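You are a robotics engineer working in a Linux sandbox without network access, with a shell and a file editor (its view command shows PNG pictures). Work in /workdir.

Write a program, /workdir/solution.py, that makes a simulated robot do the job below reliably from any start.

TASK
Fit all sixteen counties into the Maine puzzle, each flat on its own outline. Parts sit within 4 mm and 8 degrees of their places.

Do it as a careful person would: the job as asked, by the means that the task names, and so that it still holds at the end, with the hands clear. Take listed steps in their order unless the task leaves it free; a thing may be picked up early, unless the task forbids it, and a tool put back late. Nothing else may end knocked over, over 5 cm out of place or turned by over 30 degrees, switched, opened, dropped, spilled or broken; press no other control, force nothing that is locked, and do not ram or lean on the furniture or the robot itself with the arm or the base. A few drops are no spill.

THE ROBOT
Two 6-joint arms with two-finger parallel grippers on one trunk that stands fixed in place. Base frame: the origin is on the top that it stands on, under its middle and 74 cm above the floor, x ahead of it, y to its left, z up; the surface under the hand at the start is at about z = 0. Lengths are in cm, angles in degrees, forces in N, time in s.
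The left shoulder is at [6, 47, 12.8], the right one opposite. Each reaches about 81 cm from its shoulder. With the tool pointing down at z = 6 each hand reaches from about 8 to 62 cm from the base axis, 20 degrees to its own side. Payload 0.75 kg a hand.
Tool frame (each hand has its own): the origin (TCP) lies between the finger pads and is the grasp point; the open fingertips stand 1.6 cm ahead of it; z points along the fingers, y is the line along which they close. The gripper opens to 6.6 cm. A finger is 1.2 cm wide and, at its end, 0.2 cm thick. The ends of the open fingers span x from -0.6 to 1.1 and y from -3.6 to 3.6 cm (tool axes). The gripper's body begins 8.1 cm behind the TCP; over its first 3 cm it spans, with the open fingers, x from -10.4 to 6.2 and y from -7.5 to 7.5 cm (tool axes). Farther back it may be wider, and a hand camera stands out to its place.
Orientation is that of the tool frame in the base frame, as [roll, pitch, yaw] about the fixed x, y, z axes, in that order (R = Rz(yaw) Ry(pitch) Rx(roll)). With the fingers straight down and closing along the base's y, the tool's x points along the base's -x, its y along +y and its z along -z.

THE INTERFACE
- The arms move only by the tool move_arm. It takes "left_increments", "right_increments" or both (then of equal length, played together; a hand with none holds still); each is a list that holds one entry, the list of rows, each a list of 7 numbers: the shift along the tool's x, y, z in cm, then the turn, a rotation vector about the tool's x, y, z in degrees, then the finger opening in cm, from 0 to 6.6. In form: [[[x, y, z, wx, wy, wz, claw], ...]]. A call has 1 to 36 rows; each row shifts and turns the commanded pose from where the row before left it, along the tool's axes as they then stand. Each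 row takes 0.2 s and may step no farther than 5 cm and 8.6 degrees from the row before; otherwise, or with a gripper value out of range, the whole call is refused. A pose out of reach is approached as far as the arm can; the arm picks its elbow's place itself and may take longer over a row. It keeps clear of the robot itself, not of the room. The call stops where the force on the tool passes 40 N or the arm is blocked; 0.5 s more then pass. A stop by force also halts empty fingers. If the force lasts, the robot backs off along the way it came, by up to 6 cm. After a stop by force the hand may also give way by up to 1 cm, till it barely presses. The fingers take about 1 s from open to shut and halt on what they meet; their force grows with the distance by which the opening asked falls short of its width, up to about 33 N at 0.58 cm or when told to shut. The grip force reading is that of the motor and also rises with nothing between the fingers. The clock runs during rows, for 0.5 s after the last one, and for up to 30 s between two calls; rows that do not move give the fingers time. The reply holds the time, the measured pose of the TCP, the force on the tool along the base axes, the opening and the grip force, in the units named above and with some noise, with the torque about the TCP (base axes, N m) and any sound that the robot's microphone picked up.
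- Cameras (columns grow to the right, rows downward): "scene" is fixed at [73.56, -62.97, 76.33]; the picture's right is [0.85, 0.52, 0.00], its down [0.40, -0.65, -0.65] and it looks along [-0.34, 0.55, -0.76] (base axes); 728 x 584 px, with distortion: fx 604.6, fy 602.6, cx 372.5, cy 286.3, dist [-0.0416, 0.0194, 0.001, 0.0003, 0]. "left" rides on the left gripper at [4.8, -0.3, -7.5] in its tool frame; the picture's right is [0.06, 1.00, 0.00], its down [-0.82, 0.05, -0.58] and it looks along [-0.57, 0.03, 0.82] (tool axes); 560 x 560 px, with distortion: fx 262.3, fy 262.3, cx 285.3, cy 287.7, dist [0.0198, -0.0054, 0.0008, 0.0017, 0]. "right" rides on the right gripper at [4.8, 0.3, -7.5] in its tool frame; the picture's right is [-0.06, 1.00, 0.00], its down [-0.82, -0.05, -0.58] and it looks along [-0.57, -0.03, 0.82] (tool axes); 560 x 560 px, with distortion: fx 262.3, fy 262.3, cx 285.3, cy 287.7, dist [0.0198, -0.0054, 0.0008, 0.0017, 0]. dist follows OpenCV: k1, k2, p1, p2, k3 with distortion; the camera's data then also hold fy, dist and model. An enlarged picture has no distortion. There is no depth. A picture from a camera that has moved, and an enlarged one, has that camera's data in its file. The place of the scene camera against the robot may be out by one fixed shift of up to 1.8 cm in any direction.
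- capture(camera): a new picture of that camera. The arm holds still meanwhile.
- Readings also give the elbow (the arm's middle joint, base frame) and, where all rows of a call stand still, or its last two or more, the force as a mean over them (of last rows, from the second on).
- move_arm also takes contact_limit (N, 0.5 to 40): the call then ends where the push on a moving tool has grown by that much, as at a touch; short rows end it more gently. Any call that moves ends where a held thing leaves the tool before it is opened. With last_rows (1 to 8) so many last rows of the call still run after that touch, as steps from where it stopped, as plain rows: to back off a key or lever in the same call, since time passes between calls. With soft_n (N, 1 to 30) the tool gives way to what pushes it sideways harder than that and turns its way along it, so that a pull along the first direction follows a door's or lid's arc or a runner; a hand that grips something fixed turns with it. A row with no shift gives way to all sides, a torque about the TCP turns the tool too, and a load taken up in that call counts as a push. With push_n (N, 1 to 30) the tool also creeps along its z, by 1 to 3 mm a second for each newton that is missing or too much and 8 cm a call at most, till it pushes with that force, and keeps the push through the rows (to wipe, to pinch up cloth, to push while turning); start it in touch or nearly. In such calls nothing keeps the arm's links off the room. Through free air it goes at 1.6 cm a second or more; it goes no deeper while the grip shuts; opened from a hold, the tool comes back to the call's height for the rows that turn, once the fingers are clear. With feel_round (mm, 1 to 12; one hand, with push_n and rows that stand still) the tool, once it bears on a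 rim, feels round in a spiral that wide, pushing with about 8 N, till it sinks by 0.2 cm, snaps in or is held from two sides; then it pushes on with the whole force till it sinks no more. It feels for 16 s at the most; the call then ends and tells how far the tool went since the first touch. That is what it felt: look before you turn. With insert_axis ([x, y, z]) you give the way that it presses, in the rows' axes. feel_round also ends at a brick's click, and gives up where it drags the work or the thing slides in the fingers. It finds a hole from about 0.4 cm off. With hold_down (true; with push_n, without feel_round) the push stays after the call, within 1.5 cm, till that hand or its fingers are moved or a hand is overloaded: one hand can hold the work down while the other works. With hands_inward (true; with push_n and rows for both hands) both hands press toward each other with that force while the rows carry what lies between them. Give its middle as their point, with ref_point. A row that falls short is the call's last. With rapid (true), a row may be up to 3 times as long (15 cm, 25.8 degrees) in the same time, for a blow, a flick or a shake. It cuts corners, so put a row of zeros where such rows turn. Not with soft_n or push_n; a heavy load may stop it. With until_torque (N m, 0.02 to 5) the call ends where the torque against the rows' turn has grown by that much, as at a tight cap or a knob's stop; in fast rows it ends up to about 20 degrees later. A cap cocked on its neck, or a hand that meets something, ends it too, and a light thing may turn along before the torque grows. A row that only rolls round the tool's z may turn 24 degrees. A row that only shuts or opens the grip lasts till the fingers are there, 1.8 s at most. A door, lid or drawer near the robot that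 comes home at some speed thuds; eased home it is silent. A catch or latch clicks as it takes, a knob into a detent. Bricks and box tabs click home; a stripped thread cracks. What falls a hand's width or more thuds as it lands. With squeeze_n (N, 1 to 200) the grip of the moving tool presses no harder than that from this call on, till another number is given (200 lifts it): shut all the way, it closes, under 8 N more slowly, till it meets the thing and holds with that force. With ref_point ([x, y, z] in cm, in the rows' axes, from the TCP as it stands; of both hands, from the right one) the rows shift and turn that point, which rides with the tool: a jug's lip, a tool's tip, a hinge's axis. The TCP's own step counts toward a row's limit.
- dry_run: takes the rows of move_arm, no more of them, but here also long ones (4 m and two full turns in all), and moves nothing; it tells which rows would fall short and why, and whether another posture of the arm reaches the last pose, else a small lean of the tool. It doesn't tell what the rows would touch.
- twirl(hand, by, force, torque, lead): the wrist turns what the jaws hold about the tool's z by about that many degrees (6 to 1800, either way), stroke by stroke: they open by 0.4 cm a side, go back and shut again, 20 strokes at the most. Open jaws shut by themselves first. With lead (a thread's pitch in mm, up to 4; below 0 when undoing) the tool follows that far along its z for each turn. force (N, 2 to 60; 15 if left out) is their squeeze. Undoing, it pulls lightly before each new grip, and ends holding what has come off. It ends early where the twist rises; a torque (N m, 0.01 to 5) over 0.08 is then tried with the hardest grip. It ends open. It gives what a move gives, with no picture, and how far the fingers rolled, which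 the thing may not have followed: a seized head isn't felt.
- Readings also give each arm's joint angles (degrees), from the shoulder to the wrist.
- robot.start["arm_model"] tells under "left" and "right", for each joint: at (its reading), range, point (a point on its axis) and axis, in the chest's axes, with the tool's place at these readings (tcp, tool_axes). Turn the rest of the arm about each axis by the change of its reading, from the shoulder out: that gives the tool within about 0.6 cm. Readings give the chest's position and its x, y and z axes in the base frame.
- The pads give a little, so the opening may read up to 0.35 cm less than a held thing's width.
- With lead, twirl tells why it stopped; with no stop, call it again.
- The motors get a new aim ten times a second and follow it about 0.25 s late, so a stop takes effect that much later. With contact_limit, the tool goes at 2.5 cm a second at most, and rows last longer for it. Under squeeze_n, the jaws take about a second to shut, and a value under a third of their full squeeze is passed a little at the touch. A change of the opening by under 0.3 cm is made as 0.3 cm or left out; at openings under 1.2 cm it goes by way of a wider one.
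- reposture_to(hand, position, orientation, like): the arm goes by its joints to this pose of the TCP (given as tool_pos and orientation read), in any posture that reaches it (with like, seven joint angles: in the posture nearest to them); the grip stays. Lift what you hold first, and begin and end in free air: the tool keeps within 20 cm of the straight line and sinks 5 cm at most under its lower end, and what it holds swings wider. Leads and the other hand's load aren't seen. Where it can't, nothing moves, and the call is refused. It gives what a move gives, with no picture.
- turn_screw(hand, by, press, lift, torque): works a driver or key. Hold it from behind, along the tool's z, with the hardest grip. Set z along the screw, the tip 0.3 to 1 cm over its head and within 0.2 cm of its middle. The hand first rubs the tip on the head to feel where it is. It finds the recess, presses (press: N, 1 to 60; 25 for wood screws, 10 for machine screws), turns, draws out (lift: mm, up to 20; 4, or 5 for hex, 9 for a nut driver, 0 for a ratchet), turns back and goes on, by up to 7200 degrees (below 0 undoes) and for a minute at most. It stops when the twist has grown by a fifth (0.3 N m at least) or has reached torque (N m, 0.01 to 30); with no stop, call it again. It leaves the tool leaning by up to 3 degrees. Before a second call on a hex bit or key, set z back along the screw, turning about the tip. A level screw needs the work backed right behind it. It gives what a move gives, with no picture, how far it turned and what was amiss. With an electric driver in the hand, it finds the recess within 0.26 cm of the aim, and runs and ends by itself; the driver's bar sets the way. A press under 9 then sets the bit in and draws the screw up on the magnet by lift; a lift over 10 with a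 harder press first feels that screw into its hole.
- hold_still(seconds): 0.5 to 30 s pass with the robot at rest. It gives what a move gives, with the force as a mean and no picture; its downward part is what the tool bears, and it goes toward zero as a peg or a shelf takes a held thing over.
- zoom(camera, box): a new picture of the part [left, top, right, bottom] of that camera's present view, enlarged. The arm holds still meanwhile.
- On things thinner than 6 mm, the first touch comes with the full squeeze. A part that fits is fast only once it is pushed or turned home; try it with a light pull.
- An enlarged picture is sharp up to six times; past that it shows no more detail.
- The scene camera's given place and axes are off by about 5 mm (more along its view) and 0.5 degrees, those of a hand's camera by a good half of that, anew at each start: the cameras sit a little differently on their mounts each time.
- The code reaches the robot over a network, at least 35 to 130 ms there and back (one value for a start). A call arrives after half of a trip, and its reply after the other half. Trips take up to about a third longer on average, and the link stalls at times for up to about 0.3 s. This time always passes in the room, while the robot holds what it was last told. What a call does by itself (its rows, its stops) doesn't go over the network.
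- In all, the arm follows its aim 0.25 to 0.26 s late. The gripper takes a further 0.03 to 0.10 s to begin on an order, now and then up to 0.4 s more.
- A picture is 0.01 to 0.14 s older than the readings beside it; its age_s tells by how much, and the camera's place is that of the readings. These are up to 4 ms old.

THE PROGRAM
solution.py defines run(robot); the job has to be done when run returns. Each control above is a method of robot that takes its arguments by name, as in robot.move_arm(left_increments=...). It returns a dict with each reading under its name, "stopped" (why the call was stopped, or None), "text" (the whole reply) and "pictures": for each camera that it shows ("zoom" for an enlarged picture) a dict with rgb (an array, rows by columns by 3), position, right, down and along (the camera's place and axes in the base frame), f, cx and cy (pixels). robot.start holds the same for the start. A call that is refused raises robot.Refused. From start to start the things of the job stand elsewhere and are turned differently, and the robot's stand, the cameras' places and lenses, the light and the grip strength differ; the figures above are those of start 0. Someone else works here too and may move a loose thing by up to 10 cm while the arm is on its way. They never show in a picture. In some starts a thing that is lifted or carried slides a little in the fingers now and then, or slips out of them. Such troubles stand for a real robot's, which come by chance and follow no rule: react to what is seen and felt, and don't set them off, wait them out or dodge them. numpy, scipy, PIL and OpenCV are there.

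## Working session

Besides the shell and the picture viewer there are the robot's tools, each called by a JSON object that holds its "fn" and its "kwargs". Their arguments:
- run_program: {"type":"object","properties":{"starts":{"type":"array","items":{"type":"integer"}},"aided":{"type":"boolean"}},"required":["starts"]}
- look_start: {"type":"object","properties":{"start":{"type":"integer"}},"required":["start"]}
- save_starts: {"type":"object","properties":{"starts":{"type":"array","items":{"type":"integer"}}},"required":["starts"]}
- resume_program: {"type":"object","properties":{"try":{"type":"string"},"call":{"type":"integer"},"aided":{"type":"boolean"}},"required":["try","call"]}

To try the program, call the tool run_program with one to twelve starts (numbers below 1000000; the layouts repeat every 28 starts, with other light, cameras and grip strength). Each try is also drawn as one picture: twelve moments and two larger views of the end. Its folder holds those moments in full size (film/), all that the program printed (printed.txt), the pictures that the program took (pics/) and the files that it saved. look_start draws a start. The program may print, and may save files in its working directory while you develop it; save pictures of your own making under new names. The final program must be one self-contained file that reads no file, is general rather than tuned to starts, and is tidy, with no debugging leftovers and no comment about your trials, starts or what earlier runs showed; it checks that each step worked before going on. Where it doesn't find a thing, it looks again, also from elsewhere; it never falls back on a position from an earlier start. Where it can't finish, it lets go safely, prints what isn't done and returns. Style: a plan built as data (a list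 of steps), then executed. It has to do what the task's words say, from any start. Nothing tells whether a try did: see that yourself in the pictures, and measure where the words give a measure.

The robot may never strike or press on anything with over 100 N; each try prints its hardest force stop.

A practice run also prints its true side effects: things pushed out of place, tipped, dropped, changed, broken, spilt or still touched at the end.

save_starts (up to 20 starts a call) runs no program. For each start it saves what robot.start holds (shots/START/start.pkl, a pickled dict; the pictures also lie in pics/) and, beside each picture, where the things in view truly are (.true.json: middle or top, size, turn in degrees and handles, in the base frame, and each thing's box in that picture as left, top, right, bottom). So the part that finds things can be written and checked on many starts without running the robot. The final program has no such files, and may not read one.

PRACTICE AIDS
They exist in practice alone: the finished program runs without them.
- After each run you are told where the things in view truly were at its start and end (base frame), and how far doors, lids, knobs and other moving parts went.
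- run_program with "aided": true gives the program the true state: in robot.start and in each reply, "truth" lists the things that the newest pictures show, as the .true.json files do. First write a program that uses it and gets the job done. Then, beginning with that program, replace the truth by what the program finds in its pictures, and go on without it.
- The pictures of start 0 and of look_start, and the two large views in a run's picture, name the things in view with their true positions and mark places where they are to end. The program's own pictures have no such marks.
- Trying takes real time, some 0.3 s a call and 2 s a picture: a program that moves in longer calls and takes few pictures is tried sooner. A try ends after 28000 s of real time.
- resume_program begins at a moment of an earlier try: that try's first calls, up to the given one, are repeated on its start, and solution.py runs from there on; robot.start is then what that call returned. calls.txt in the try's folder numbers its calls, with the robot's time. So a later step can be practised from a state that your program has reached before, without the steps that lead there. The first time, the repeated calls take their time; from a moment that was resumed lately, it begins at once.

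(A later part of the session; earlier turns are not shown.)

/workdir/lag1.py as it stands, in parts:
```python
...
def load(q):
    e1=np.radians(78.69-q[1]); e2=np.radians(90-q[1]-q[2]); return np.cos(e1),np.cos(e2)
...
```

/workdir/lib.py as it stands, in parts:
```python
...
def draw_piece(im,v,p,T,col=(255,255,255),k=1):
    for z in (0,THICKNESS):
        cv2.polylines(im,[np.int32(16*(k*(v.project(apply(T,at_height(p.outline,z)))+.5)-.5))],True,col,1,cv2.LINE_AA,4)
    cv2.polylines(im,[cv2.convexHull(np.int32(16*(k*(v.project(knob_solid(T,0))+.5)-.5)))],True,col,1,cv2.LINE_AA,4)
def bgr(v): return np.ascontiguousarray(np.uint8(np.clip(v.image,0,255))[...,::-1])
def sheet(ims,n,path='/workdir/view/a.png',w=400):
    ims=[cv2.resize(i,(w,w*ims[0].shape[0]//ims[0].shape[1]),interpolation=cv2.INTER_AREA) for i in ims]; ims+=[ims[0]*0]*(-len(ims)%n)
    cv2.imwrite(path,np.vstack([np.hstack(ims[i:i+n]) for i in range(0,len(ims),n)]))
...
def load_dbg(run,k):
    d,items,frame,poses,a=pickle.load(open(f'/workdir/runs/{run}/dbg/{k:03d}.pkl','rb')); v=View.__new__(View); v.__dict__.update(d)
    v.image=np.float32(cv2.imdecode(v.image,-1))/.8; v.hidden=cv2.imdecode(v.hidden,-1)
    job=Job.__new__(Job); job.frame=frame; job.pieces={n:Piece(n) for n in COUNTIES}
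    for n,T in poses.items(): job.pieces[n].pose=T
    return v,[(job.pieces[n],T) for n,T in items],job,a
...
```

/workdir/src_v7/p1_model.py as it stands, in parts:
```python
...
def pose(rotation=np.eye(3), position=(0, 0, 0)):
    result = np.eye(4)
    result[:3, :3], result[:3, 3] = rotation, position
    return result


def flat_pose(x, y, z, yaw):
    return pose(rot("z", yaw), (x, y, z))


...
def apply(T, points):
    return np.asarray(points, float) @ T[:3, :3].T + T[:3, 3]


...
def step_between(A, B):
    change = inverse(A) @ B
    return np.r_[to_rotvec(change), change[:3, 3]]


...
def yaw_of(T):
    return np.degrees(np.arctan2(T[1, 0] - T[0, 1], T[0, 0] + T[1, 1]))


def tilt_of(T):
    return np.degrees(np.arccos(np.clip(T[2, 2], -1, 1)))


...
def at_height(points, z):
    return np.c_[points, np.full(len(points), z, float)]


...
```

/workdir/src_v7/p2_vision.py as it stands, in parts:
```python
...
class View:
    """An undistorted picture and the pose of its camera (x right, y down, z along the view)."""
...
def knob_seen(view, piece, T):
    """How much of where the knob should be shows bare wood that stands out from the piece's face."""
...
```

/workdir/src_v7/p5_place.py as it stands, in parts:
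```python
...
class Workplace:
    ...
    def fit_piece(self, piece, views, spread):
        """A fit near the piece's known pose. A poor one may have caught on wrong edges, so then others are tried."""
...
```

```bash
cd /workdir && cat show2.py; python show2.py 2 700 035s1033:238 035s1033:239 035s1033:229 035s1033:231; ls runs/035_start1033/pics | tail -24 | head -8
```

```text
import sys,cv2,numpy as np,glob
n=int(sys.argv[1]); w=int(sys.argv[2]); ims=[]
for spec in sys.argv[3:]:
    run,i=spec.split(':'); 
    path=glob.glob(f'runs/{run.replace("s","_start")}/pics/{int(i[1:]):03d}_*.png')[0] if i[0]=='p' else f'runs/{run.replace("s","_start")}/dbg/{int(i):03d}.jpg'
    im=cv2.imread(path); h=im.shape[0]*w//im.shape[1]; im=cv2.resize(im,(w,h),interpolation=cv2.INTER_AREA); im=np.pad(im,((0,w-h),(0,0),(0,0))); cv2.putText(im,spec,(4,16),0,.5,(0,255,255),2); ims.append(im)
ims+=[ims[0]*0]*(-len(ims)%n)
cv2.imwrite('view/a.png',np.vstack([np.hstack(ims[i:i+n]) for i in range(0,len(ims),n)]))
850_zoom.json
850_zoom.png
851_zoom.json
851_zoom.png
852_zoom.json
852_zoom.png
853_zoom.json
853_zoom.png
```

View /workdir/view/a.png

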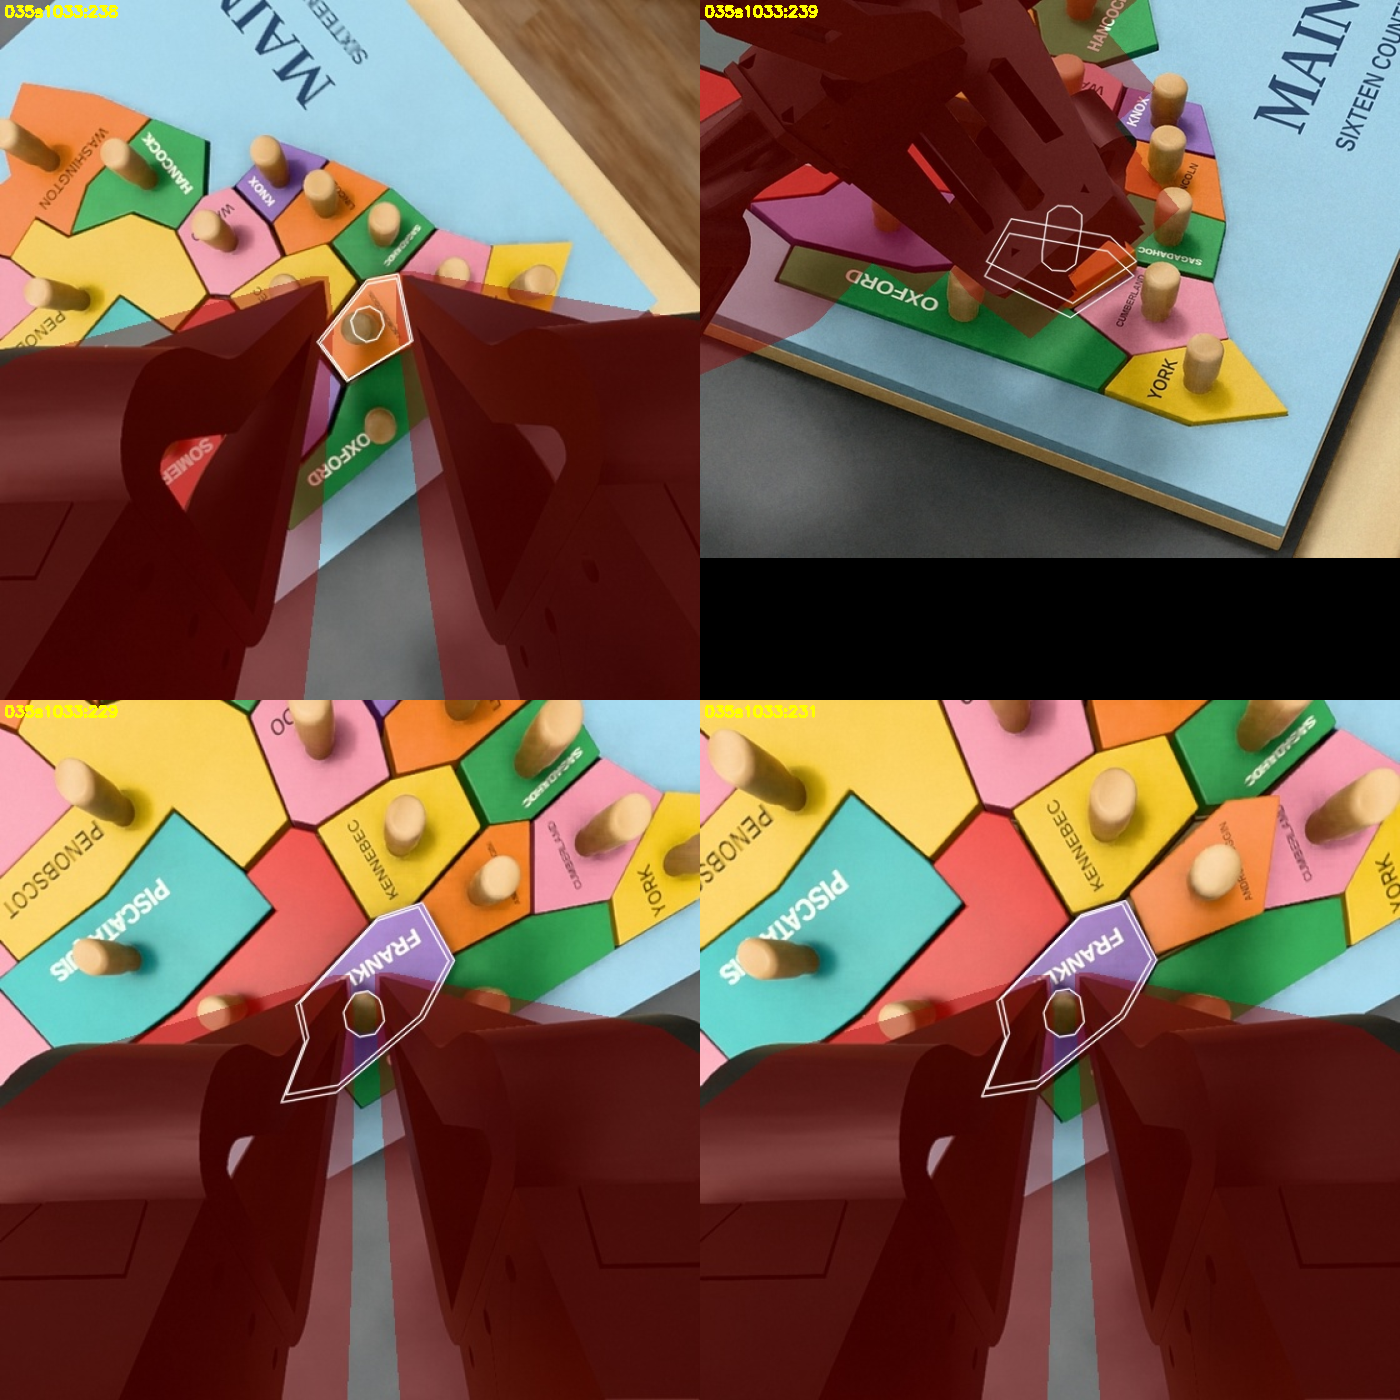

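```bash
cd /workdir && grep -h "] review" runs/03[45]*/log.txt | awk '{printf "%.2f\n",$4}' | sort -n | uniq -c | tr '\n' ';'; echo; grep "] review" runs/03[45]*/log.txt runs/029*/log.txt | awk '$4<0.9' | cut -c6-110; python - <<'E'
import glob,re
n=b=0
for f in glob.glob('/workdir/runs/03[45]*/log.txt'):
    L=open(f).read().splitlines()
    for i,l in enumerate(L):
        if '] hover' in l:
            n+=1; z=float(L[i+1].rstrip('] ').split()[-1]); b+= z<-.4
print(n,b)
E
```

```text
      1 0.64;      1 0.67;      1 0.80;      2 0.83;      3 0.84;      3 0.85;      3 0.86;      3 0.87;      3 0.88;      3 0.89;      5 0.90;     12 0.91;     13 0.92;     19 0.93;      9 0.94;     20 0.95;     19 0.96;     45 0.97;     53 0.98;     94 0.99;    460 1.00;     26 1.01;      6 1.02;      6 1.03;      4 1.04;
034_start1020/log.txt:[318] review York 0.88 True True [-0.94 -0.04 -0.18] 
034_start1020/log.txt:[528] review York 0.87 True True [-0.9 -0.04 -0.18] 
034_start1020/log.txt:[658] review York 0.86 True True [-0.83 -0.04 -0.18] 
034_start1020/log.txt:[675] review York 0.84 True True [-0.9 -0.04 -0.18] 
035_start1023/log.txt:[366] review York 0.87 True True [ 0.59 -0.04 -0.17] 
035_start1023/log.txt:[733] review York 0.89 True True [ 0.59 -0.02 -0.17] 
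035_start1032/log.txt:[296] review Sagadahoc 0.85 True True [ 0.59 -0.03 -0.05] 
035_start1032/log.txt:[299] review Androscoggin 0.89 True True [-0.06 -0.1 -0.17] 
035_start1032/log.txt:[505] review Hancock 0.86 True True [-0.23 0.11 -0.06] 
035_start1033/log.txt:[772] review Cumberland 0.85 True True [ 0.72 -0.11 -0.14] 
035_start1033/log.txt:[773] review Sagadahoc 0.8 True True [-0.39 0.  -0.08] 
035_start1033/log.txt:[776] review Androscoggin 0.64 False False [ 3.87 0.32 -0.03] 
035_start1033/log.txt:[794] review Cumberland 0.88 True True [ 0.63 -0.11 -0.14] 
035_start1033/log.txt:[795] review Sagadahoc 0.83 True True [-0.45 -0.  -0.07] 
035_start1033/log.txt:[798] review Androscoggin 0.67 True True [-3.4 -0.2 -0.2] 
035_start1034/log.txt:[306] review Sagadahoc 0.86 True True [-0.26 -0.05 -0.06] 
035_start1034/log.txt:[535] review York 0.88 True True [-0.11 -0.02 -0.16] 
035_start1034/log.txt:[538] review Sagadahoc 0.84 True True [-0.29 -0.06 -0.07] 
035_start1034/log.txt:[663] review York 0.89 True True [-0.11 -0.02 -0.15] 
035_start1035/log.txt:[376] review York 0.87 True True [-1.32 -0.05 -0.24] 
035_start1035/log.txt:[627] review York 0.84 True True [-1.25 -0.05 -0.24] 
035_start1035/log.txt:[741] review York 0.83 True True [-1.18 -0.04 -0.23] 
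035_start1035/log.txt:[758] review York 0.85 True True [-1.31 -0.05 -0.25] 
029_start1012/log.txt:[1308] review Androscoggin 0.2 False True [-0.09 -0.05 -0.04] 
029_start1012/log.txt:[1310] review Washington 0.7 True True [ 0.07 0.01 -0.04] 
029_start1012/log.txt:[1311] review Hancock 0.73 True True [ 1.69 -0.04 0.16] 
029_start1012/log.txt:[1312] review Penobscot 0.26 False True [-0.13 0.13 0.1 ] 
029_start1012/log.txt:[1878] review Washington 0.69 True True [-0.51 0.06 0.05] 
029_start1013/log.txt:[591] review Somerset 0.85 True True [-0.07 0.13 0.17] 
029_start1013/log.txt:[697] review Somerset 0.82 True True [-0.01 0.12 0.18] 
029_start1013/log.txt:[714] review Somerset 0.86 True True [0.03 0.12 0.18] 
029_start1015/log.txt:[398] review Cumberland 0.81 True True [-0.25 -0.18 -0.05] 
029_start1015/log.txt:[399] review Sagadahoc 0.48 False True [0.53 0.1 0. ] 
029_start1019/log.txt:[396] review Sagadahoc 0.85 True True [-0.37 -0.16 -0.05] 
029_start1019/log.txt:[631] review Sagadahoc 0.84 True True [-0.33 -0.16 -0.05] 
029_start1019/log.txt:[766] review Lincoln 0.87 True True [ 0.03 0.04 -0.05] 
029_start1019/log.txt:[783] review Lincoln 0.88 True True [ 0.03 0.04 -0.05] 
029_start1020/log.txt:[723] review Somerset 0.89 True True [-0.49 0.09 0.11] 
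029_start1020/log.txt:[842] review Waldo 0.83 True True [1.31 0.03 0.03] 
029_start1020/log.txt:[924] review Waldo 0.83 True True [1.34 0.03 0.03] 
029_start1022/log.txt:[770] review Lincoln 0.67 True False [ 0.99 -0.04 -0.32] 
029_start1022/log.txt:[771] review Knox 0.64 False True [-0.12 -0.01 -0.26] 
242 6
```

```bash
cd /workdir && python - <<'E'
import glob,re
for f in sorted(glob.glob('/workdir/runs/03[45]*/log.txt')+glob.glob('/workdir/runs/02[79]*/log.txt')):
    L=open(f).read().splitlines(); name=''
    for i,l in enumerate(L):
        if '=====' in l: name=l.split()[2:4]
        if 'way in' in l: w=l.split()[-1]
        if '] hover' in l and 'lowered' in L[i+1]:
            z=float(L[i+1].rstrip('] ').split()[-1])
            if z<-.3:
                out=[l]
                for m in L[i+1:i+40]:
                    if 'lowered' in m or 'hover' in m: out.append(m)
                    if '=====' in m or 'STEP' in m: break
                print(f[14:27],name,w,' | '.join(('H ' if 'hover' in o else '')+' '.join(o.rstrip('] ').split()[-3:]) for o in out)[:260])
E
```

```text
027_start1010 ['York', 'right'] 0.3 H -0.01 0.02 -0.13 | -0.06 0.15 -0.58 | -0.06 0.15 -0.58 | -0.06 0.15 -0.58 | -0.06 0.15 -0.58 | -0.09 0.06 -0.44 | -0.08 0.01 -0.35 | -0.08 0.01 -0.35 | -0.08 0.01 -0.35 | -0.06 -0.01 -0.23 | -0.06 -0.01 -0.23 | -0.06 -0.01 -0.23 | -0.06 -0.01 -0.23
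029_start1012 ['Waldo', 'left'] 0.11 H 2.9 -2.25 -1.29 | 2.35 -2.07 -1.02 | 2.92 -2.34 -1.15 | 2.92 -2.34 -1.15 | 2.92 -2.34 -1.15 | 2.92 -2.32 -1.1 | 2.92 -2.32 -1.1 | 2.92 -2.32 -1.1 | 2.92 -2.32 -1.1 | 2.92 -2.32 -1.1 | 2.92 -2.32 -1.1 | 2.92 -2.32 -1.1 | 2.92 -2.32 -1.1
029_start1012 ['Waldo', 'left'] 0.11 H 2.35 -2.01 -0.38 | 2.78 -2.32 -0.78 | 2.72 -2.26 -0.8 | 2.69 -2.19 -0.86 | 2.73 -2.2 -0.86 | 2.89 -2.25 -0.82 | 2.83 -2.34 -0.74 | 2.84 -2.33 -0.75 | 2.84 -2.33 -0.75 | 2.81 -2.32 -0.73 | 2.62 -2.18 -0.76 | 2.78 -2.27 -0.74 | 2.91 -2.33 -0.7
029_start1012 ['Waldo', 'left'] 0.11 H 2.46 -1.97 -0.04 | 2.55 -2.01 -0.94 | 2.58 -2.01 -0.92 | 2.66 -1.93 -0.91 | 2.61 -2.05 -0.9 | 2.64 -2.06 -0.87 | 2.67 -2.08 -0.84 | 2.68 -2.09 -0.84 | 2.66 -2.12 -0.81 | 2.69 -2.14 -0.77 | 2.7 -2.14 -0.77 | 2.72 -2.16 -0.74 | 2.72 -2.15 -0.74
029_start1012 ['Waldo', 'left'] 0.1 H -0.06 -0.04 0.12 | -0.08 0.26 -0.43 | -0.1 0.24 -0.42 | -0.13 0.25 -0.38 | -0.12 0.24 -0.37
029_start1012 ['Franklin', 'right'] 0.13 H 0.09 -0.11 0.19 | -0.19 0.2 -0.59 | -0.15 0.18 -0.57 | -0.14 0.18 -0.57 | -0.14 0.17 -0.55 | -0.17 0.18 -0.57 | -0.17 0.18 -0.57 | -0.17 0.18 -0.57 | -0.17 0.18 -0.56 | -0.16 0.18 -0.57 | -0.19 0.15 -0.56 | -0.19 0.14 -0.56 | -0.19 0.14 -0.56
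029_start1012 ['Franklin', 'right'] 0.13 H -0.03 0.05 -0.03 | -0.16 0.15 -0.69 | -0.16 0.16 -0.66 | -0.18 0.14 -0.66 | -0.19 0.13 -0.65 | -0.22 0.13 -0.65 | -0.22 0.13 -0.65 | -0.22 0.13 -0.65 | -0.22 0.13 -0.65 | -0.22 0.13 -0.64 | -0.22 0.13 -0.64 | -0.22 0.13 -0.64 | -0.22 0.13 -0.64
029_start1012 ['Franklin', 'right'] 0.13 H 0.09 -0. 0.17 | -0.17 0.13 -0.7 | -0.18 0.13 -0.68 | -0.13 0.11 -0.66 | -0.11 0.12 -0.65 | -0.13 0.1 -0.63 | -0.13 0.1 -0.63 | -0.13 0.1 -0.63 | -0.13 0.1 -0.63 | -0.13 0.11 -0.62 | -0.13 0.11 -0.62 | -0.13 0.11 -0.62 | -0.13 0.11 -0.62
029_start1012 ['Franklin', 'right'] 0.13 H -0. 0.02 0.11 | -0.16 0.06 -0.62 | -0.17 0.03 -0.61 | -0.16 0.03 -0.6 | -0.16 0.03 -0.6 | -0.09 0.1 -0.53 | -0.09 0.11 -0.53 | -0.09 0.12 -0.53 | -0.09 0.12 -0.53 | -0.1 0.11 -0.51 | -0.14 0.12 -0.5 | -0.17 0.12 -0.52 | -0.13 0.05 -0.49
029_start1012 ['Franklin', 'right'] 0.17 H 0.02 -0.07 -0.04 | -0.24 0.13 -0.72 | -0.3 0.24 -0.67 | -0.31 0.25 -0.66 | -0.22 0.22 -0.67 | -0.12 0.19 -0.65 | -0.15 0.17 -0.65 | -0.14 0.16 -0.65 | -0.12 0.15 -0.65 | -0.16 0.14 -0.67 | -0.16 0.13 -0.67 | -0.14 0.11 -0.68 | -0.14 0.11 -0.68
029_start1012 ['Franklin', 'right'] 0.17 H 0.06 -0.01 0.06 | -0.25 0.09 -0.67 | -0.23 0.07 -0.68 | -0.21 0.09 -0.69 | -0.21 0.1 -0.69 | -0.23 0.13 -0.65 | -0.23 0.12 -0.66 | -0.23 0.13 -0.66 | -0.22 0.13 -0.65 | -0.19 0.11 -0.64 | -0.19 0.1 -0.64 | -0.19 0.09 -0.64 | -0.18 0.1 -0.64
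029_start1012 ['Franklin', 'right'] 0.17 H -0.03 0.02 -0.11 | -0.26 0.14 -0.58 | -0.26 0.18 -0.57 | -0.26 0.18 -0.56 | -0.26 0.17 -0.56 | -0.26 0.21 -0.59 | -0.26 0.21 -0.59 | -0.26 0.21 -0.59 | -0.26 0.21 -0.59 | -0.26 0.2 -0.59 | -0.25 0.2 -0.58 | -0.25 0.2 -0.58 | -0.24 0.2 -0.58
029_start1012 ['Franklin', 'right'] 0.17 H -0.01 -0.02 0.05 | -0.24 0.22 -0.7 | -0.23 0.21 -0.69 | -0.23 0.21 -0.69 | -0.22 0.21 -0.69 | -0.23 0.15 -0.64 | -0.21 0.17 -0.63 | -0.21 0.18 -0.63 | -0.21 0.19 -0.64 | -0.16 0.19 -0.64 | -0.17 0.16 -0.64 | -0.17 0.16 -0.64 | -0.17 0.16 -0.64
029_start1012 ['Franklin', 'right'] 0.17 H 0.01 -0.06 0.14 | -0.27 0.15 -0.7 | -0.27 0.16 -0.69 | -0.3 0.19 -0.62 | -0.28 0.22 -0.6 | -0.3 0.25 -0.61 | -0.3 0.25 -0.61 | -0.3 0.25 -0.61 | -0.3 0.25 -0.61 | -0.3 0.25 -0.61 | -0.3 0.25 -0.61 | -0.3 0.25 -0.61 | -0.3 0.25 -0.61
029_start1012 ['Franklin', 'right'] 0.17 H -0.02 -0.03 0.01 | -0.23 0.1 -0.6 | -0.2 0.08 -0.56 | -0.19 0.06 -0.56 | -0.14 0.06 -0.57 | -0.15 0.11 -0.59 | -0.12 0.11 -0.58 | -0.14 0.12 -0.59 | -0.16 0.12 -0.6 | -0.18 0.12 -0.58 | -0.14 0.11 -0.58 | -0.12 0.11 -0.58 | -0.11 0.1 -0.57
029_start1012 ['Franklin', 'right'] 0.17 H -0.02 0.05 -0.03 | -0.19 0.05 -0.66 | -0.22 0.06 -0.66 | -0.2 0.07 -0.66 | -0.2 0.08 -0.66 | -0.14 0.1 -0.63 | -0.14 0.09 -0.64 | -0.14 0.09 -0.64 | -0.14 0.09 -0.64 | -0.16 0.09 -0.64 | -0.15 0.12 -0.63 | -0.12 0.11 -0.64 | -0.11 0.1 -0.64
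029_start1012 ['Franklin', 'right'] 0.18 H -0.03 0.03 -0.14 | -0.14 0.1 -0.68 | -0.14 0.14 -0.68 | -0.13 0.13 -0.67 | -0.12 0.12 -0.66 | -0.07 0.11 -0.68 | -0.13 0.14 -0.68 | -0.12 0.12 -0.68 | -0.09 0.1 -0.67 | -0.11 0.15 -0.66 | -0.11 0.16 -0.66 | -0.11 0.16 -0.66 | -0.11 0.16 -0.65
029_start1012 ['Waldo', 'left'] 0.03 H -0.03 -0.03 -0.08 | 0.13 0.04 -0.42 | -0.01 0.06 -0.08
029_start1015 ['Knox', 'left'] 0.14 H -0.03 -0.02 0.13 | 0.18 0. -0.32 | -0.06 -0.07 -0.08
029_start1015 ['Androscoggin', 'right'] 0.27 H 0.02 0.09 0.05 | -0.16 0.21 -0.44 | -0.04 0.06 -0.32 | -0.02 0.05 -0.27 | -0. 0.04 -0.22
029_start1015 ['Waldo', 'left'] 0.1 H 0.01 -0.02 0.1 | 0.15 0.23 -0.61 | 0.07 0.02 -0.36 | 0.04 -0.01 -0.35 | 0.16 0.05 -0.36 | 0.05 -0.01 -0.23 | 0.06 0.01 -0.22 | 0.07 0.02 -0.23 | 0.08 0.02 -0.22 | 0.13 0.09 -0.2 | 0.13 0.09 -0.2 | 0.12 0.09 -0.21 | -0.13 -0.15 -0.25
029_start1016 ['Knox', 'left'] 0.08 H 0.03 -0. -0.11 | 0.15 -0.04 -0.47 | 0.16 -0.01 -0.47 | 0.17 -0.02 -0.46 | 0.26 0.08 -0.34
029_start1016 ['Washington', 'right'] 0.13 H -0.01 0.04 -0.14 | -0.19 0.03 -0.43 | -0.03 -0.06 -0.02
029_start1017 ['Franklin', 'right'] 0.09 H 0.02 0.08 0.04 | -0.19 0.06 -0.35 | -0.15 0.04 -0.36 | -0.11 0.05 -0.36 | -0.12 0.05 -0.36 | -0.09 0.07 -0.33 | -0.07 0.08 -0.33 | -0.11 0.08 -0.32 | 0.04 0.01 0.02
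029_start1020 ['Knox', 'left'] 0.07 H -0.03 0.02 -0.03 | 0.12 0.03 -0.48 | 0.14 0.05 -0.47 | 0.14 0.05 -0.46 | 0.14 0.06 -0.45 | 0.12 -0. -0.41 | 0.13 0.01 -0.41 | 0.13 0.02 -0.41 | 0.13 0.02 -0.4 | 0.05 0.01 -0.36 | 0.06 0.02 -0.37 | 0.07 0.03 -0.36 | 0.1 0.05 -0.33
029_start1021 ['Cumberland', 'right'] 0.29 H 0. 0.01 0.11 | -0.16 0.11 -0.77 | -0.16 0.11 -0.77 | -0.16 0.11 -0.77 | -0.16 0.11 -0.77 | 0. -0.02 -0.22 | 0.01 -0.02 -0.22 | 0.01 -0.03 -0.23 | 0.01 -0.03 -0.23
029_start1022 ['Hancock', 'left'] 0.28 H 0.07 -0. -0.06 | -0.01 0.13 -0.31 | -0.08 -0.04 0.11
029_start1022 ['Waldo', 'left'] 0.12 H -0.02 -0.01 0.11 | 0.14 0.25 -0.67 | 0.12 0.12 -0.63 | 0.09 0.03 -0.52 | 0.01 -0.05 0.04
029_start1022 ['Franklin', 'right'] 0.1 H -0. 0.04 0.01 | -0.05 0.2 -0.43 | -0.03 0.05 -0.19 | 0.03 -0.01 -0.08
034_start1012 ['Androscoggin', 'left'] 0.24 H -0.09 -0.07 0.12 | 0.21 0.1 -0.49 | 0.01 0.03 -0.11
034_start1020 ['Piscataquis', 'right'] 0.1 H 0.04 0.03 0.1 | -0.16 0.11 -0.55 | -0.13 0.1 -0.53 | -0.1 0.08 -0.51 | -0.11 0.09 -0.49 | 0.13 -0.05 0.07
034_start1020 ['Franklin', 'right'] 0.11 H -0.01 -0.01 0.04 | -0.12 0.06 -0.4 | -0.09 0.04 -0.4 | -0.11 0.07 -0.41 | -0.12 0.07 -0.41 | 0.01 0.13 -0.23 | -0. 0.12 -0.19 | -0.01 0.12 -0.13
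035_start1023 ['Washington', 'right'] 0.1 H -0.23 0.01 -0.32 | -0.17 -0.02 -0.32 | -0.08 -0.04 -0.18 | -0.05 -0.08 -0.1 | -0.05 0.05 -0.24 | -0.05 0.04 -0.24 | -0.05 0.04 -0.23 | -0.06 0.03 -0.23 | -0.07 0.05 -0.2 | -0.02 0.03 -0.15 | 0.02 -0.03 -0.
035_start1023 ['Hancock', 'left'] 0.22 H -0.05 0.09 -0. | 0.17 0.2 -0.41 | 0.07 0.05 -0.03
035_start1023 ['Somerset', 'left'] 0.21 H 0.06 0.06 0.03 | 0.1 0.15 -0.39 | -0.04 -0.14 0.
035_start1024 ['Franklin', 'right'] 0.11 H 0.04 -0.12 -0.08 | -0.14 0.19 -0.54 | -0.12 0.19 -0.53 | -0.13 0.2 -0.53 | -0.13 0.2 -0.53 | -0.18 0.22 -0.4 | -0.14 0.22 -0.39 | -0.12 0.18 -0.38 | -0.12 0.17 -0.38 | 0.08 -0. -0.03
035_start1028 ['Aroostook', 'right'] 0.18 H 0.01 -0.06 0.05 | -0.16 0.17 -0.52 | -0.16 0.16 -0.52 | -0.2 0.2 -0.53 | -0.21 0.21 -0.54 | 0.08 -0.12 0.07
035_start1031 ['Washington', 'right'] 0.13 H -0.05 -0.04 -0.11 | -0.07 0.02 -0.37 | -0.07 0.02 -0.37 | -0.08 0.02 -0.37 | -0.05 -0.03 -0.19 | -0.03 -0.06 -0.09
035_start1031 ['Hancock', 'left'] 0.27 H 0.02 0.09 -0.12 | 0.05 0.06 -0.32 | -0.03 -0.02 0.07
035_start1033 ['Somerset', 'left'] 0.2 H 0.08 -0.02 -0.04 | 0.09 0.12 -0.39 | -0.08 -0.05 0.08
035_start1033 ['Franklin', 'right'] 0.11 H -0.04 -0.02 0.08 | -0.14 0.18 -0.57 | -0.12 0.18 -0.55 | -0.03 0. -0.07
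```

```bash
cd /workdir && cat >> lib.py <<'E'
def zoom_view(run,call,like,gains):
    from PIL import Image
    calls=[l.split() for l in open(f'/workdir/runs/{run}/calls.txt') if l[0].isdigit()]; zooms=[int(c[0]) for c in calls if c[-1]=='zoom']
    files=sorted(glob.glob(f'/workdir/runs/{run}/pics/*zoom*.json'),key=lambda f:int(os.path.basename(f).split('_')[0])); f=files[zooms.index(call)]
    p=json.load(open(f)); p['rgb']=np.array(Image.open(f[:-5]+'.png').convert('RGB')); return View(p,like.pose,gains)
def scene_gains(run):
    import re
    return np.array(re.findall(r'\[([^\]]*)\]',[l for l in open(f'/workdir/runs/{run}/log.txt') if '] gains' in l][0])[2].split(),float)
E
cat > t71.py <<'E'
from lib import *
run='035_start1033'
close,_,job,_=load_dbg(run,238); wide,*_=load_dbg(run,239); job.arms={}
for p in job.pieces.values(): p.found=True
over=zoom_view(run,776,wide,scene_gains(run)); p=job.pieces['Androscoggin']; ims=[]
for name,views in (('over',[over]),('both',[over,close])):
  for spread in ((0.001,0.001,2,.15,.15,.001),(2,2,3,.2,.2,.2),(10,10,5,.3,.3,.4)):
    p.pose=job.frame@p.goal; t=time.time()
    f=job.fit_piece(p,views,spread); print(name,spread,f.count,round(f.share,2),step_between(job.frame@p.home,f.pose),round(time.time()-t,2),knob_seen(over,p,f.pose))
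    im=bgr(over); draw_piece(im,over,p,f.pose); ims.append(im[150:450,200:550])
sheet(ims,3,w=450)
E
python t71.py
```

```text
over (0.001, 0.001, 2, 0.15, 0.15, 0.001) 52 0.68 [ 0.     0.    -3.32  -0.176 -0.194 -0.   ] 0.17 0.20300105
over (2, 2, 3, 0.2, 0.2, 0.2) 49 0.63 [ 1.509 -0.908 -4.581 -0.075 -0.212  0.046] 0.15 0.19937508
over (10, 10, 5, 0.3, 0.3, 0.4) 77 1.0 [-13.22    2.893  -5.875   0.107  -0.264   0.197] 0.15 0.62720615
both (0.001, 0.001, 2, 0.15, 0.15, 0.001) 73 0.57 [ 0.    -0.    -2.847 -0.013 -0.202  0.   ] 0.22 0.21134903
both (2, 2, 3, 0.2, 0.2, 0.2) 82 0.65 [ 2.645 -0.405 -3.285 -0.003 -0.186 -0.021] 0.32 0.17240822
both (10, 10, 5, 0.3, 0.3, 0.4) 120 1.0 [-13.401   3.135  -5.923  -0.115  -0.321   0.469] 0.34 0.62947196
```

View /workdir/view/a.png

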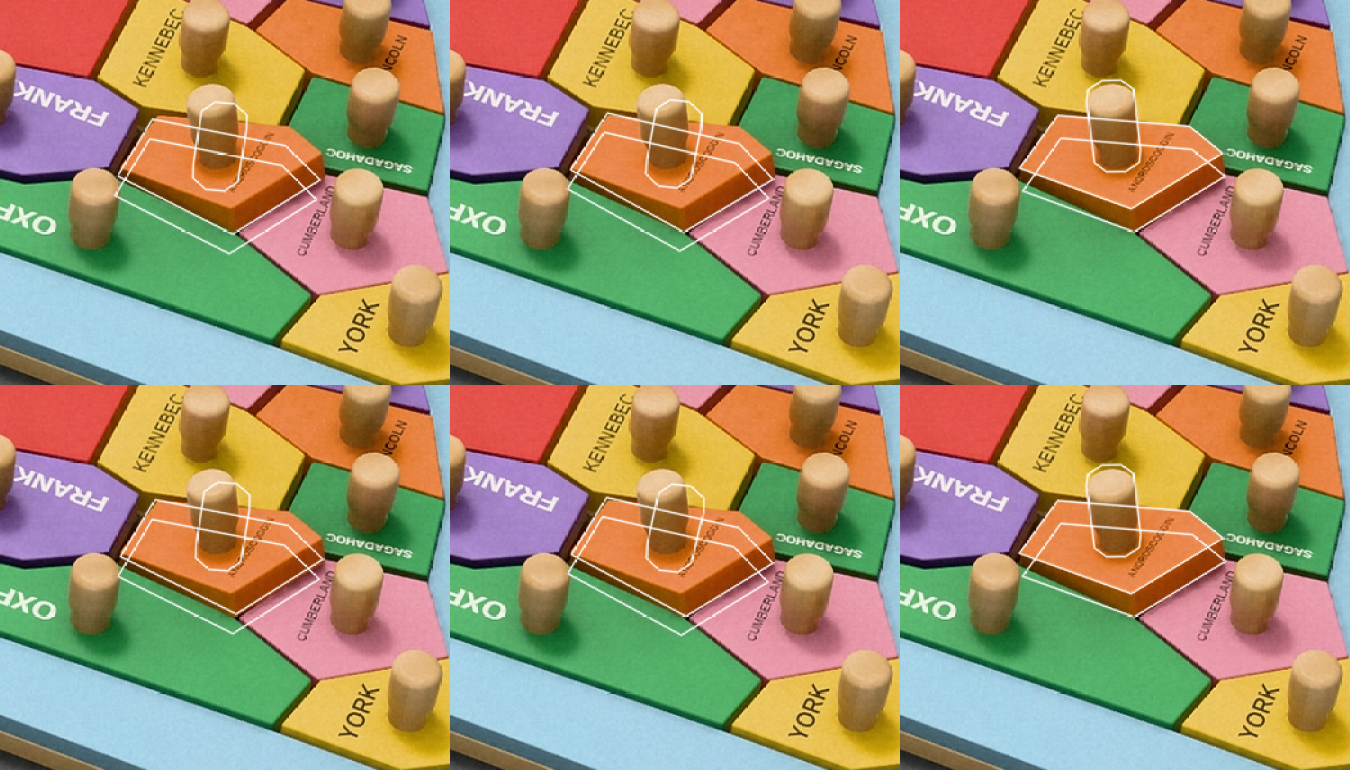

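```bash
cd /workdir && cat > t72.py <<'E'
from lib import *
import re,sys
n=0
for d in sorted(sum((glob.glob(f'runs/{a}*') for a in sys.argv[1:]),[])):
    run=d[5:]; g=scene_gains(run); k=None; loaded=None
    for l in open(d+'/log.txt'):
        m=re.match(r'\[\d+\]\s+<(\d+)>',l)
        if m: k=int(m[1])
        m=re.match(r'\[(\d+)\] review (\w+)',l)
        if not m: continue
        if loaded!=k:
            wide,_,job,_=load_dbg(run,k); job.arms={}; loaded=k
            for p in job.pieces.values(): p.found=p.pose is not None
        p=job.pieces[m[2]]; v=zoom_view(run,int(m[1]),wide,g)
        p.pose=flat_pose(*p.pose[:2,3],FLOOR,yaw_of(p.pose))
        a=job.fit_piece(p,[v],(0.001,0.001,2,.15,.15,.001)); p.pose=a.pose
        b=job.fit_piece(p,[v],(10,10,5,.3,.3,.4)); n+=1
        rise=np.ptp(apply(b.pose,at_height(p.outline,0))[:,2])
        if b.count>1.04*a.count+1 or rise>.3: print(run,m[1],p.name,a.count,round(a.share,2),b.count,round(b.share,2),'tilt',round(tilt_of(b.pose),1),'rise',round(rise,2))
print(n)
E
python t72.py 034 035 029_start101[3-9] 029_start1022
```

```text
029_start1013 714 Somerset 201 0.82 224 0.91 tilt 0.5 rise 0.11
029_start1015 398 Cumberland 67 0.79 85 0.99 tilt 4.0 rise 0.24
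029_start1015 399 Sagadahoc 32 0.5 68 1.0 tilt 11.6 rise 0.71
029_start1015 672 York 86 0.95 91 1.0 tilt 0.9 rise 0.07
029_start1016 338 York 86 0.91 92 0.99 tilt 1.4 rise 0.13
029_start1018 326 York 81 0.92 86 0.99 tilt 1.0 rise 0.09
029_start1018 534 York 79 0.9 84 0.95 tilt 1.0 rise 0.09
029_start1018 654 York 80 0.91 85 0.97 tilt 0.9 rise 0.09
029_start1019 393 York 95 0.93 103 1.0 tilt 1.7 rise 0.12
029_start1019 396 Sagadahoc 64 0.85 75 1.0 tilt 2.3 rise 0.15
029_start1019 398 Knox 61 0.94 65 1.0 tilt 1.5 rise 0.09
029_start1019 399 Androscoggin 69 0.93 73 1.0 tilt 1.4 rise 0.1
029_start1019 628 York 96 0.93 103 1.0 tilt 1.8 rise 0.13
029_start1019 631 Sagadahoc 64 0.84 74 1.0 tilt 2.3 rise 0.15
029_start1019 633 Knox 61 0.94 65 1.0 tilt 1.6 rise 0.09
029_start1019 762 York 98 0.95 103 1.0 tilt 1.4 rise 0.11
029_start1019 766 Lincoln 84 0.89 94 1.04 tilt 0.5 rise 0.04
029_start1019 779 York 98 0.95 103 1.0 tilt 1.5 rise 0.11
029_start1022 770 Lincoln 50 0.68 73 1.0 tilt 8.5 rise 0.62
029_start1022 771 Knox 36 0.65 52 0.96 tilt 13.3 rise 0.72
034_start1012 622 York 74 0.93 79 0.98 tilt 1.1 rise 0.1
034_start1012 769 York 74 0.93 79 0.98 tilt 1.1 rise 0.1
034_start1012 786 York 75 0.94 80 0.99 tilt 1.1 rise 0.1
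034_start1020 318 York 92 0.89 101 0.98 tilt 6.1 rise 0.35
034_start1020 319 Oxford 173 0.9 181 0.94 tilt 1.0 rise 0.06
034_start1020 528 York 91 0.88 102 0.99 tilt 6.4 rise 0.37
034_start1020 529 Oxford 173 0.9 184 0.95 tilt 0.9 rise 0.05
034_start1020 658 York 88 0.85 103 1.0 tilt 6.6 rise 0.38
034_start1020 672 Kennebec 101 0.97 88 0.92 tilt 7.8 rise 0.65
034_start1020 675 York 86 0.83 103 1.0 tilt 6.6 rise 0.38
035_start1023 591 York 85 0.91 91 0.98 tilt 1.3 rise 0.12
035_start1023 716 York 84 0.9 91 0.97 tilt 1.7 rise 0.16
035_start1023 733 York 84 0.9 90 0.97 tilt 1.4 rise 0.13
035_start1025 723 Somerset 227 0.89 238 0.93 tilt 0.3 rise 0.06
035_start1029 234 Sagadahoc 64 0.97 68 1.0 tilt 2.0 rise 0.12
035_start1030 408 York 85 0.93 90 1.0 tilt 0.9 rise 0.09
035_start1030 522 York 85 0.93 90 1.0 tilt 1.0 rise 0.09
035_start1030 530 Washington 171 0.92 186 1.0 tilt 0.6 rise 0.09
035_start1030 633 York 85 0.93 90 1.0 tilt 1.0 rise 0.09
035_start1030 641 Washington 171 0.92 182 0.98 tilt 0.1 rise 0.02
035_start1030 746 York 85 0.93 90 1.0 tilt 0.9 rise 0.09
035_start1030 763 York 85 0.93 90 1.0 tilt 1.0 rise 0.09
035_start1030 771 Washington 172 0.92 180 0.97 tilt 0.2 rise 0.02
035_start1031 182 York 98 0.95 103 1.0 tilt 1.2 rise 0.11
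035_start1031 602 Oxford 182 0.94 191 0.99 tilt 1.4 rise 0.18
035_start1032 293 York 86 0.92 92 1.0 tilt 1.5 rise 0.13
035_start1032 296 Sagadahoc 70 0.93 74 1.0 tilt 2.5 rise 0.18
035_start1032 298 Knox 59 0.91 65 1.0 tilt 2.1 rise 0.13
035_start1032 496 York 87 0.94 93 1.01 tilt 1.4 rise 0.13
035_start1032 499 Sagadahoc 68 0.91 74 1.0 tilt 2.5 rise 0.18
035_start1032 501 Knox 59 0.92 64 0.98 tilt 2.2 rise 0.14
035_start1032 505 Hancock 111 0.86 119 0.96 tilt 1.4 rise 0.11
035_start1032 508 Somerset 239 0.94 255 1.0 tilt 0.7 rise 0.08
035_start1032 626 York 86 0.92 92 1.0 tilt 1.5 rise 0.13
035_start1032 630 Lincoln 80 0.91 86 1.02 tilt 1.6 rise 0.13
035_start1032 643 York 86 0.92 92 1.0 tilt 1.5 rise 0.13
035_start1032 647 Lincoln 81 0.92 87 1.04 tilt 1.1 rise 0.09
035_start1032 652 Hancock 117 0.91 123 0.98 tilt 1.3 rise 0.1
035_start1033 772 Cumberland 64 0.88 71 0.96 tilt 2.7 rise 0.2
035_start1033 773 Sagadahoc 49 0.77 59 0.91 tilt 9.4 rise 0.43
035_start1033 776 Androscoggin 45 0.58 77 1.0 tilt 13.2 rise 0.91
035_start1033 794 Cumberland 62 0.85 69 0.93 tilt 2.8 rise 0.19
035_start1033 795 Sagadahoc 52 0.83 56 0.86 tilt 9.4 rise 0.44
035_start1033 798 Androscoggin 47 0.61 77 1.0 tilt 13.2 rise 0.92
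035_start1034 306 Sagadahoc 55 0.86 63 0.98 tilt 1.4 rise 0.1
035_start1034 309 Androscoggin 67 0.86 77 1.0 tilt 2.2 rise 0.15
035_start1034 535 York 80 0.88 85 0.92 tilt 0.3 rise 0.02
035_start1034 538 Sagadahoc 55 0.86 59 0.94 tilt 2.2 rise 0.14
035_start1034 541 Androscoggin 65 0.83 77 1.0 tilt 2.2 rise 0.15
035_start1034 648 Cumberland 69 0.91 76 1.0 tilt 1.6 rise 0.11
035_start1034 652 Androscoggin 72 0.94 78 1.01 tilt 1.5 rise 0.1
035_start1034 665 Cumberland 70 0.92 76 1.0 tilt 1.6 rise 0.11
035_start1034 668 Knox 49 0.89 52 0.93 tilt 2.3 rise 0.15
035_start1035 376 York 82 0.87 89 0.94 tilt 5.3 rise 0.29
035_start1035 627 York 78 0.84 91 0.95 tilt 5.2 rise 0.27
035_start1035 741 York 78 0.83 92 0.96 tilt 5.4 rise 0.29
035_start1035 758 York 80 0.85 90 0.95 tilt 5.4 rise 0.29
1178
```

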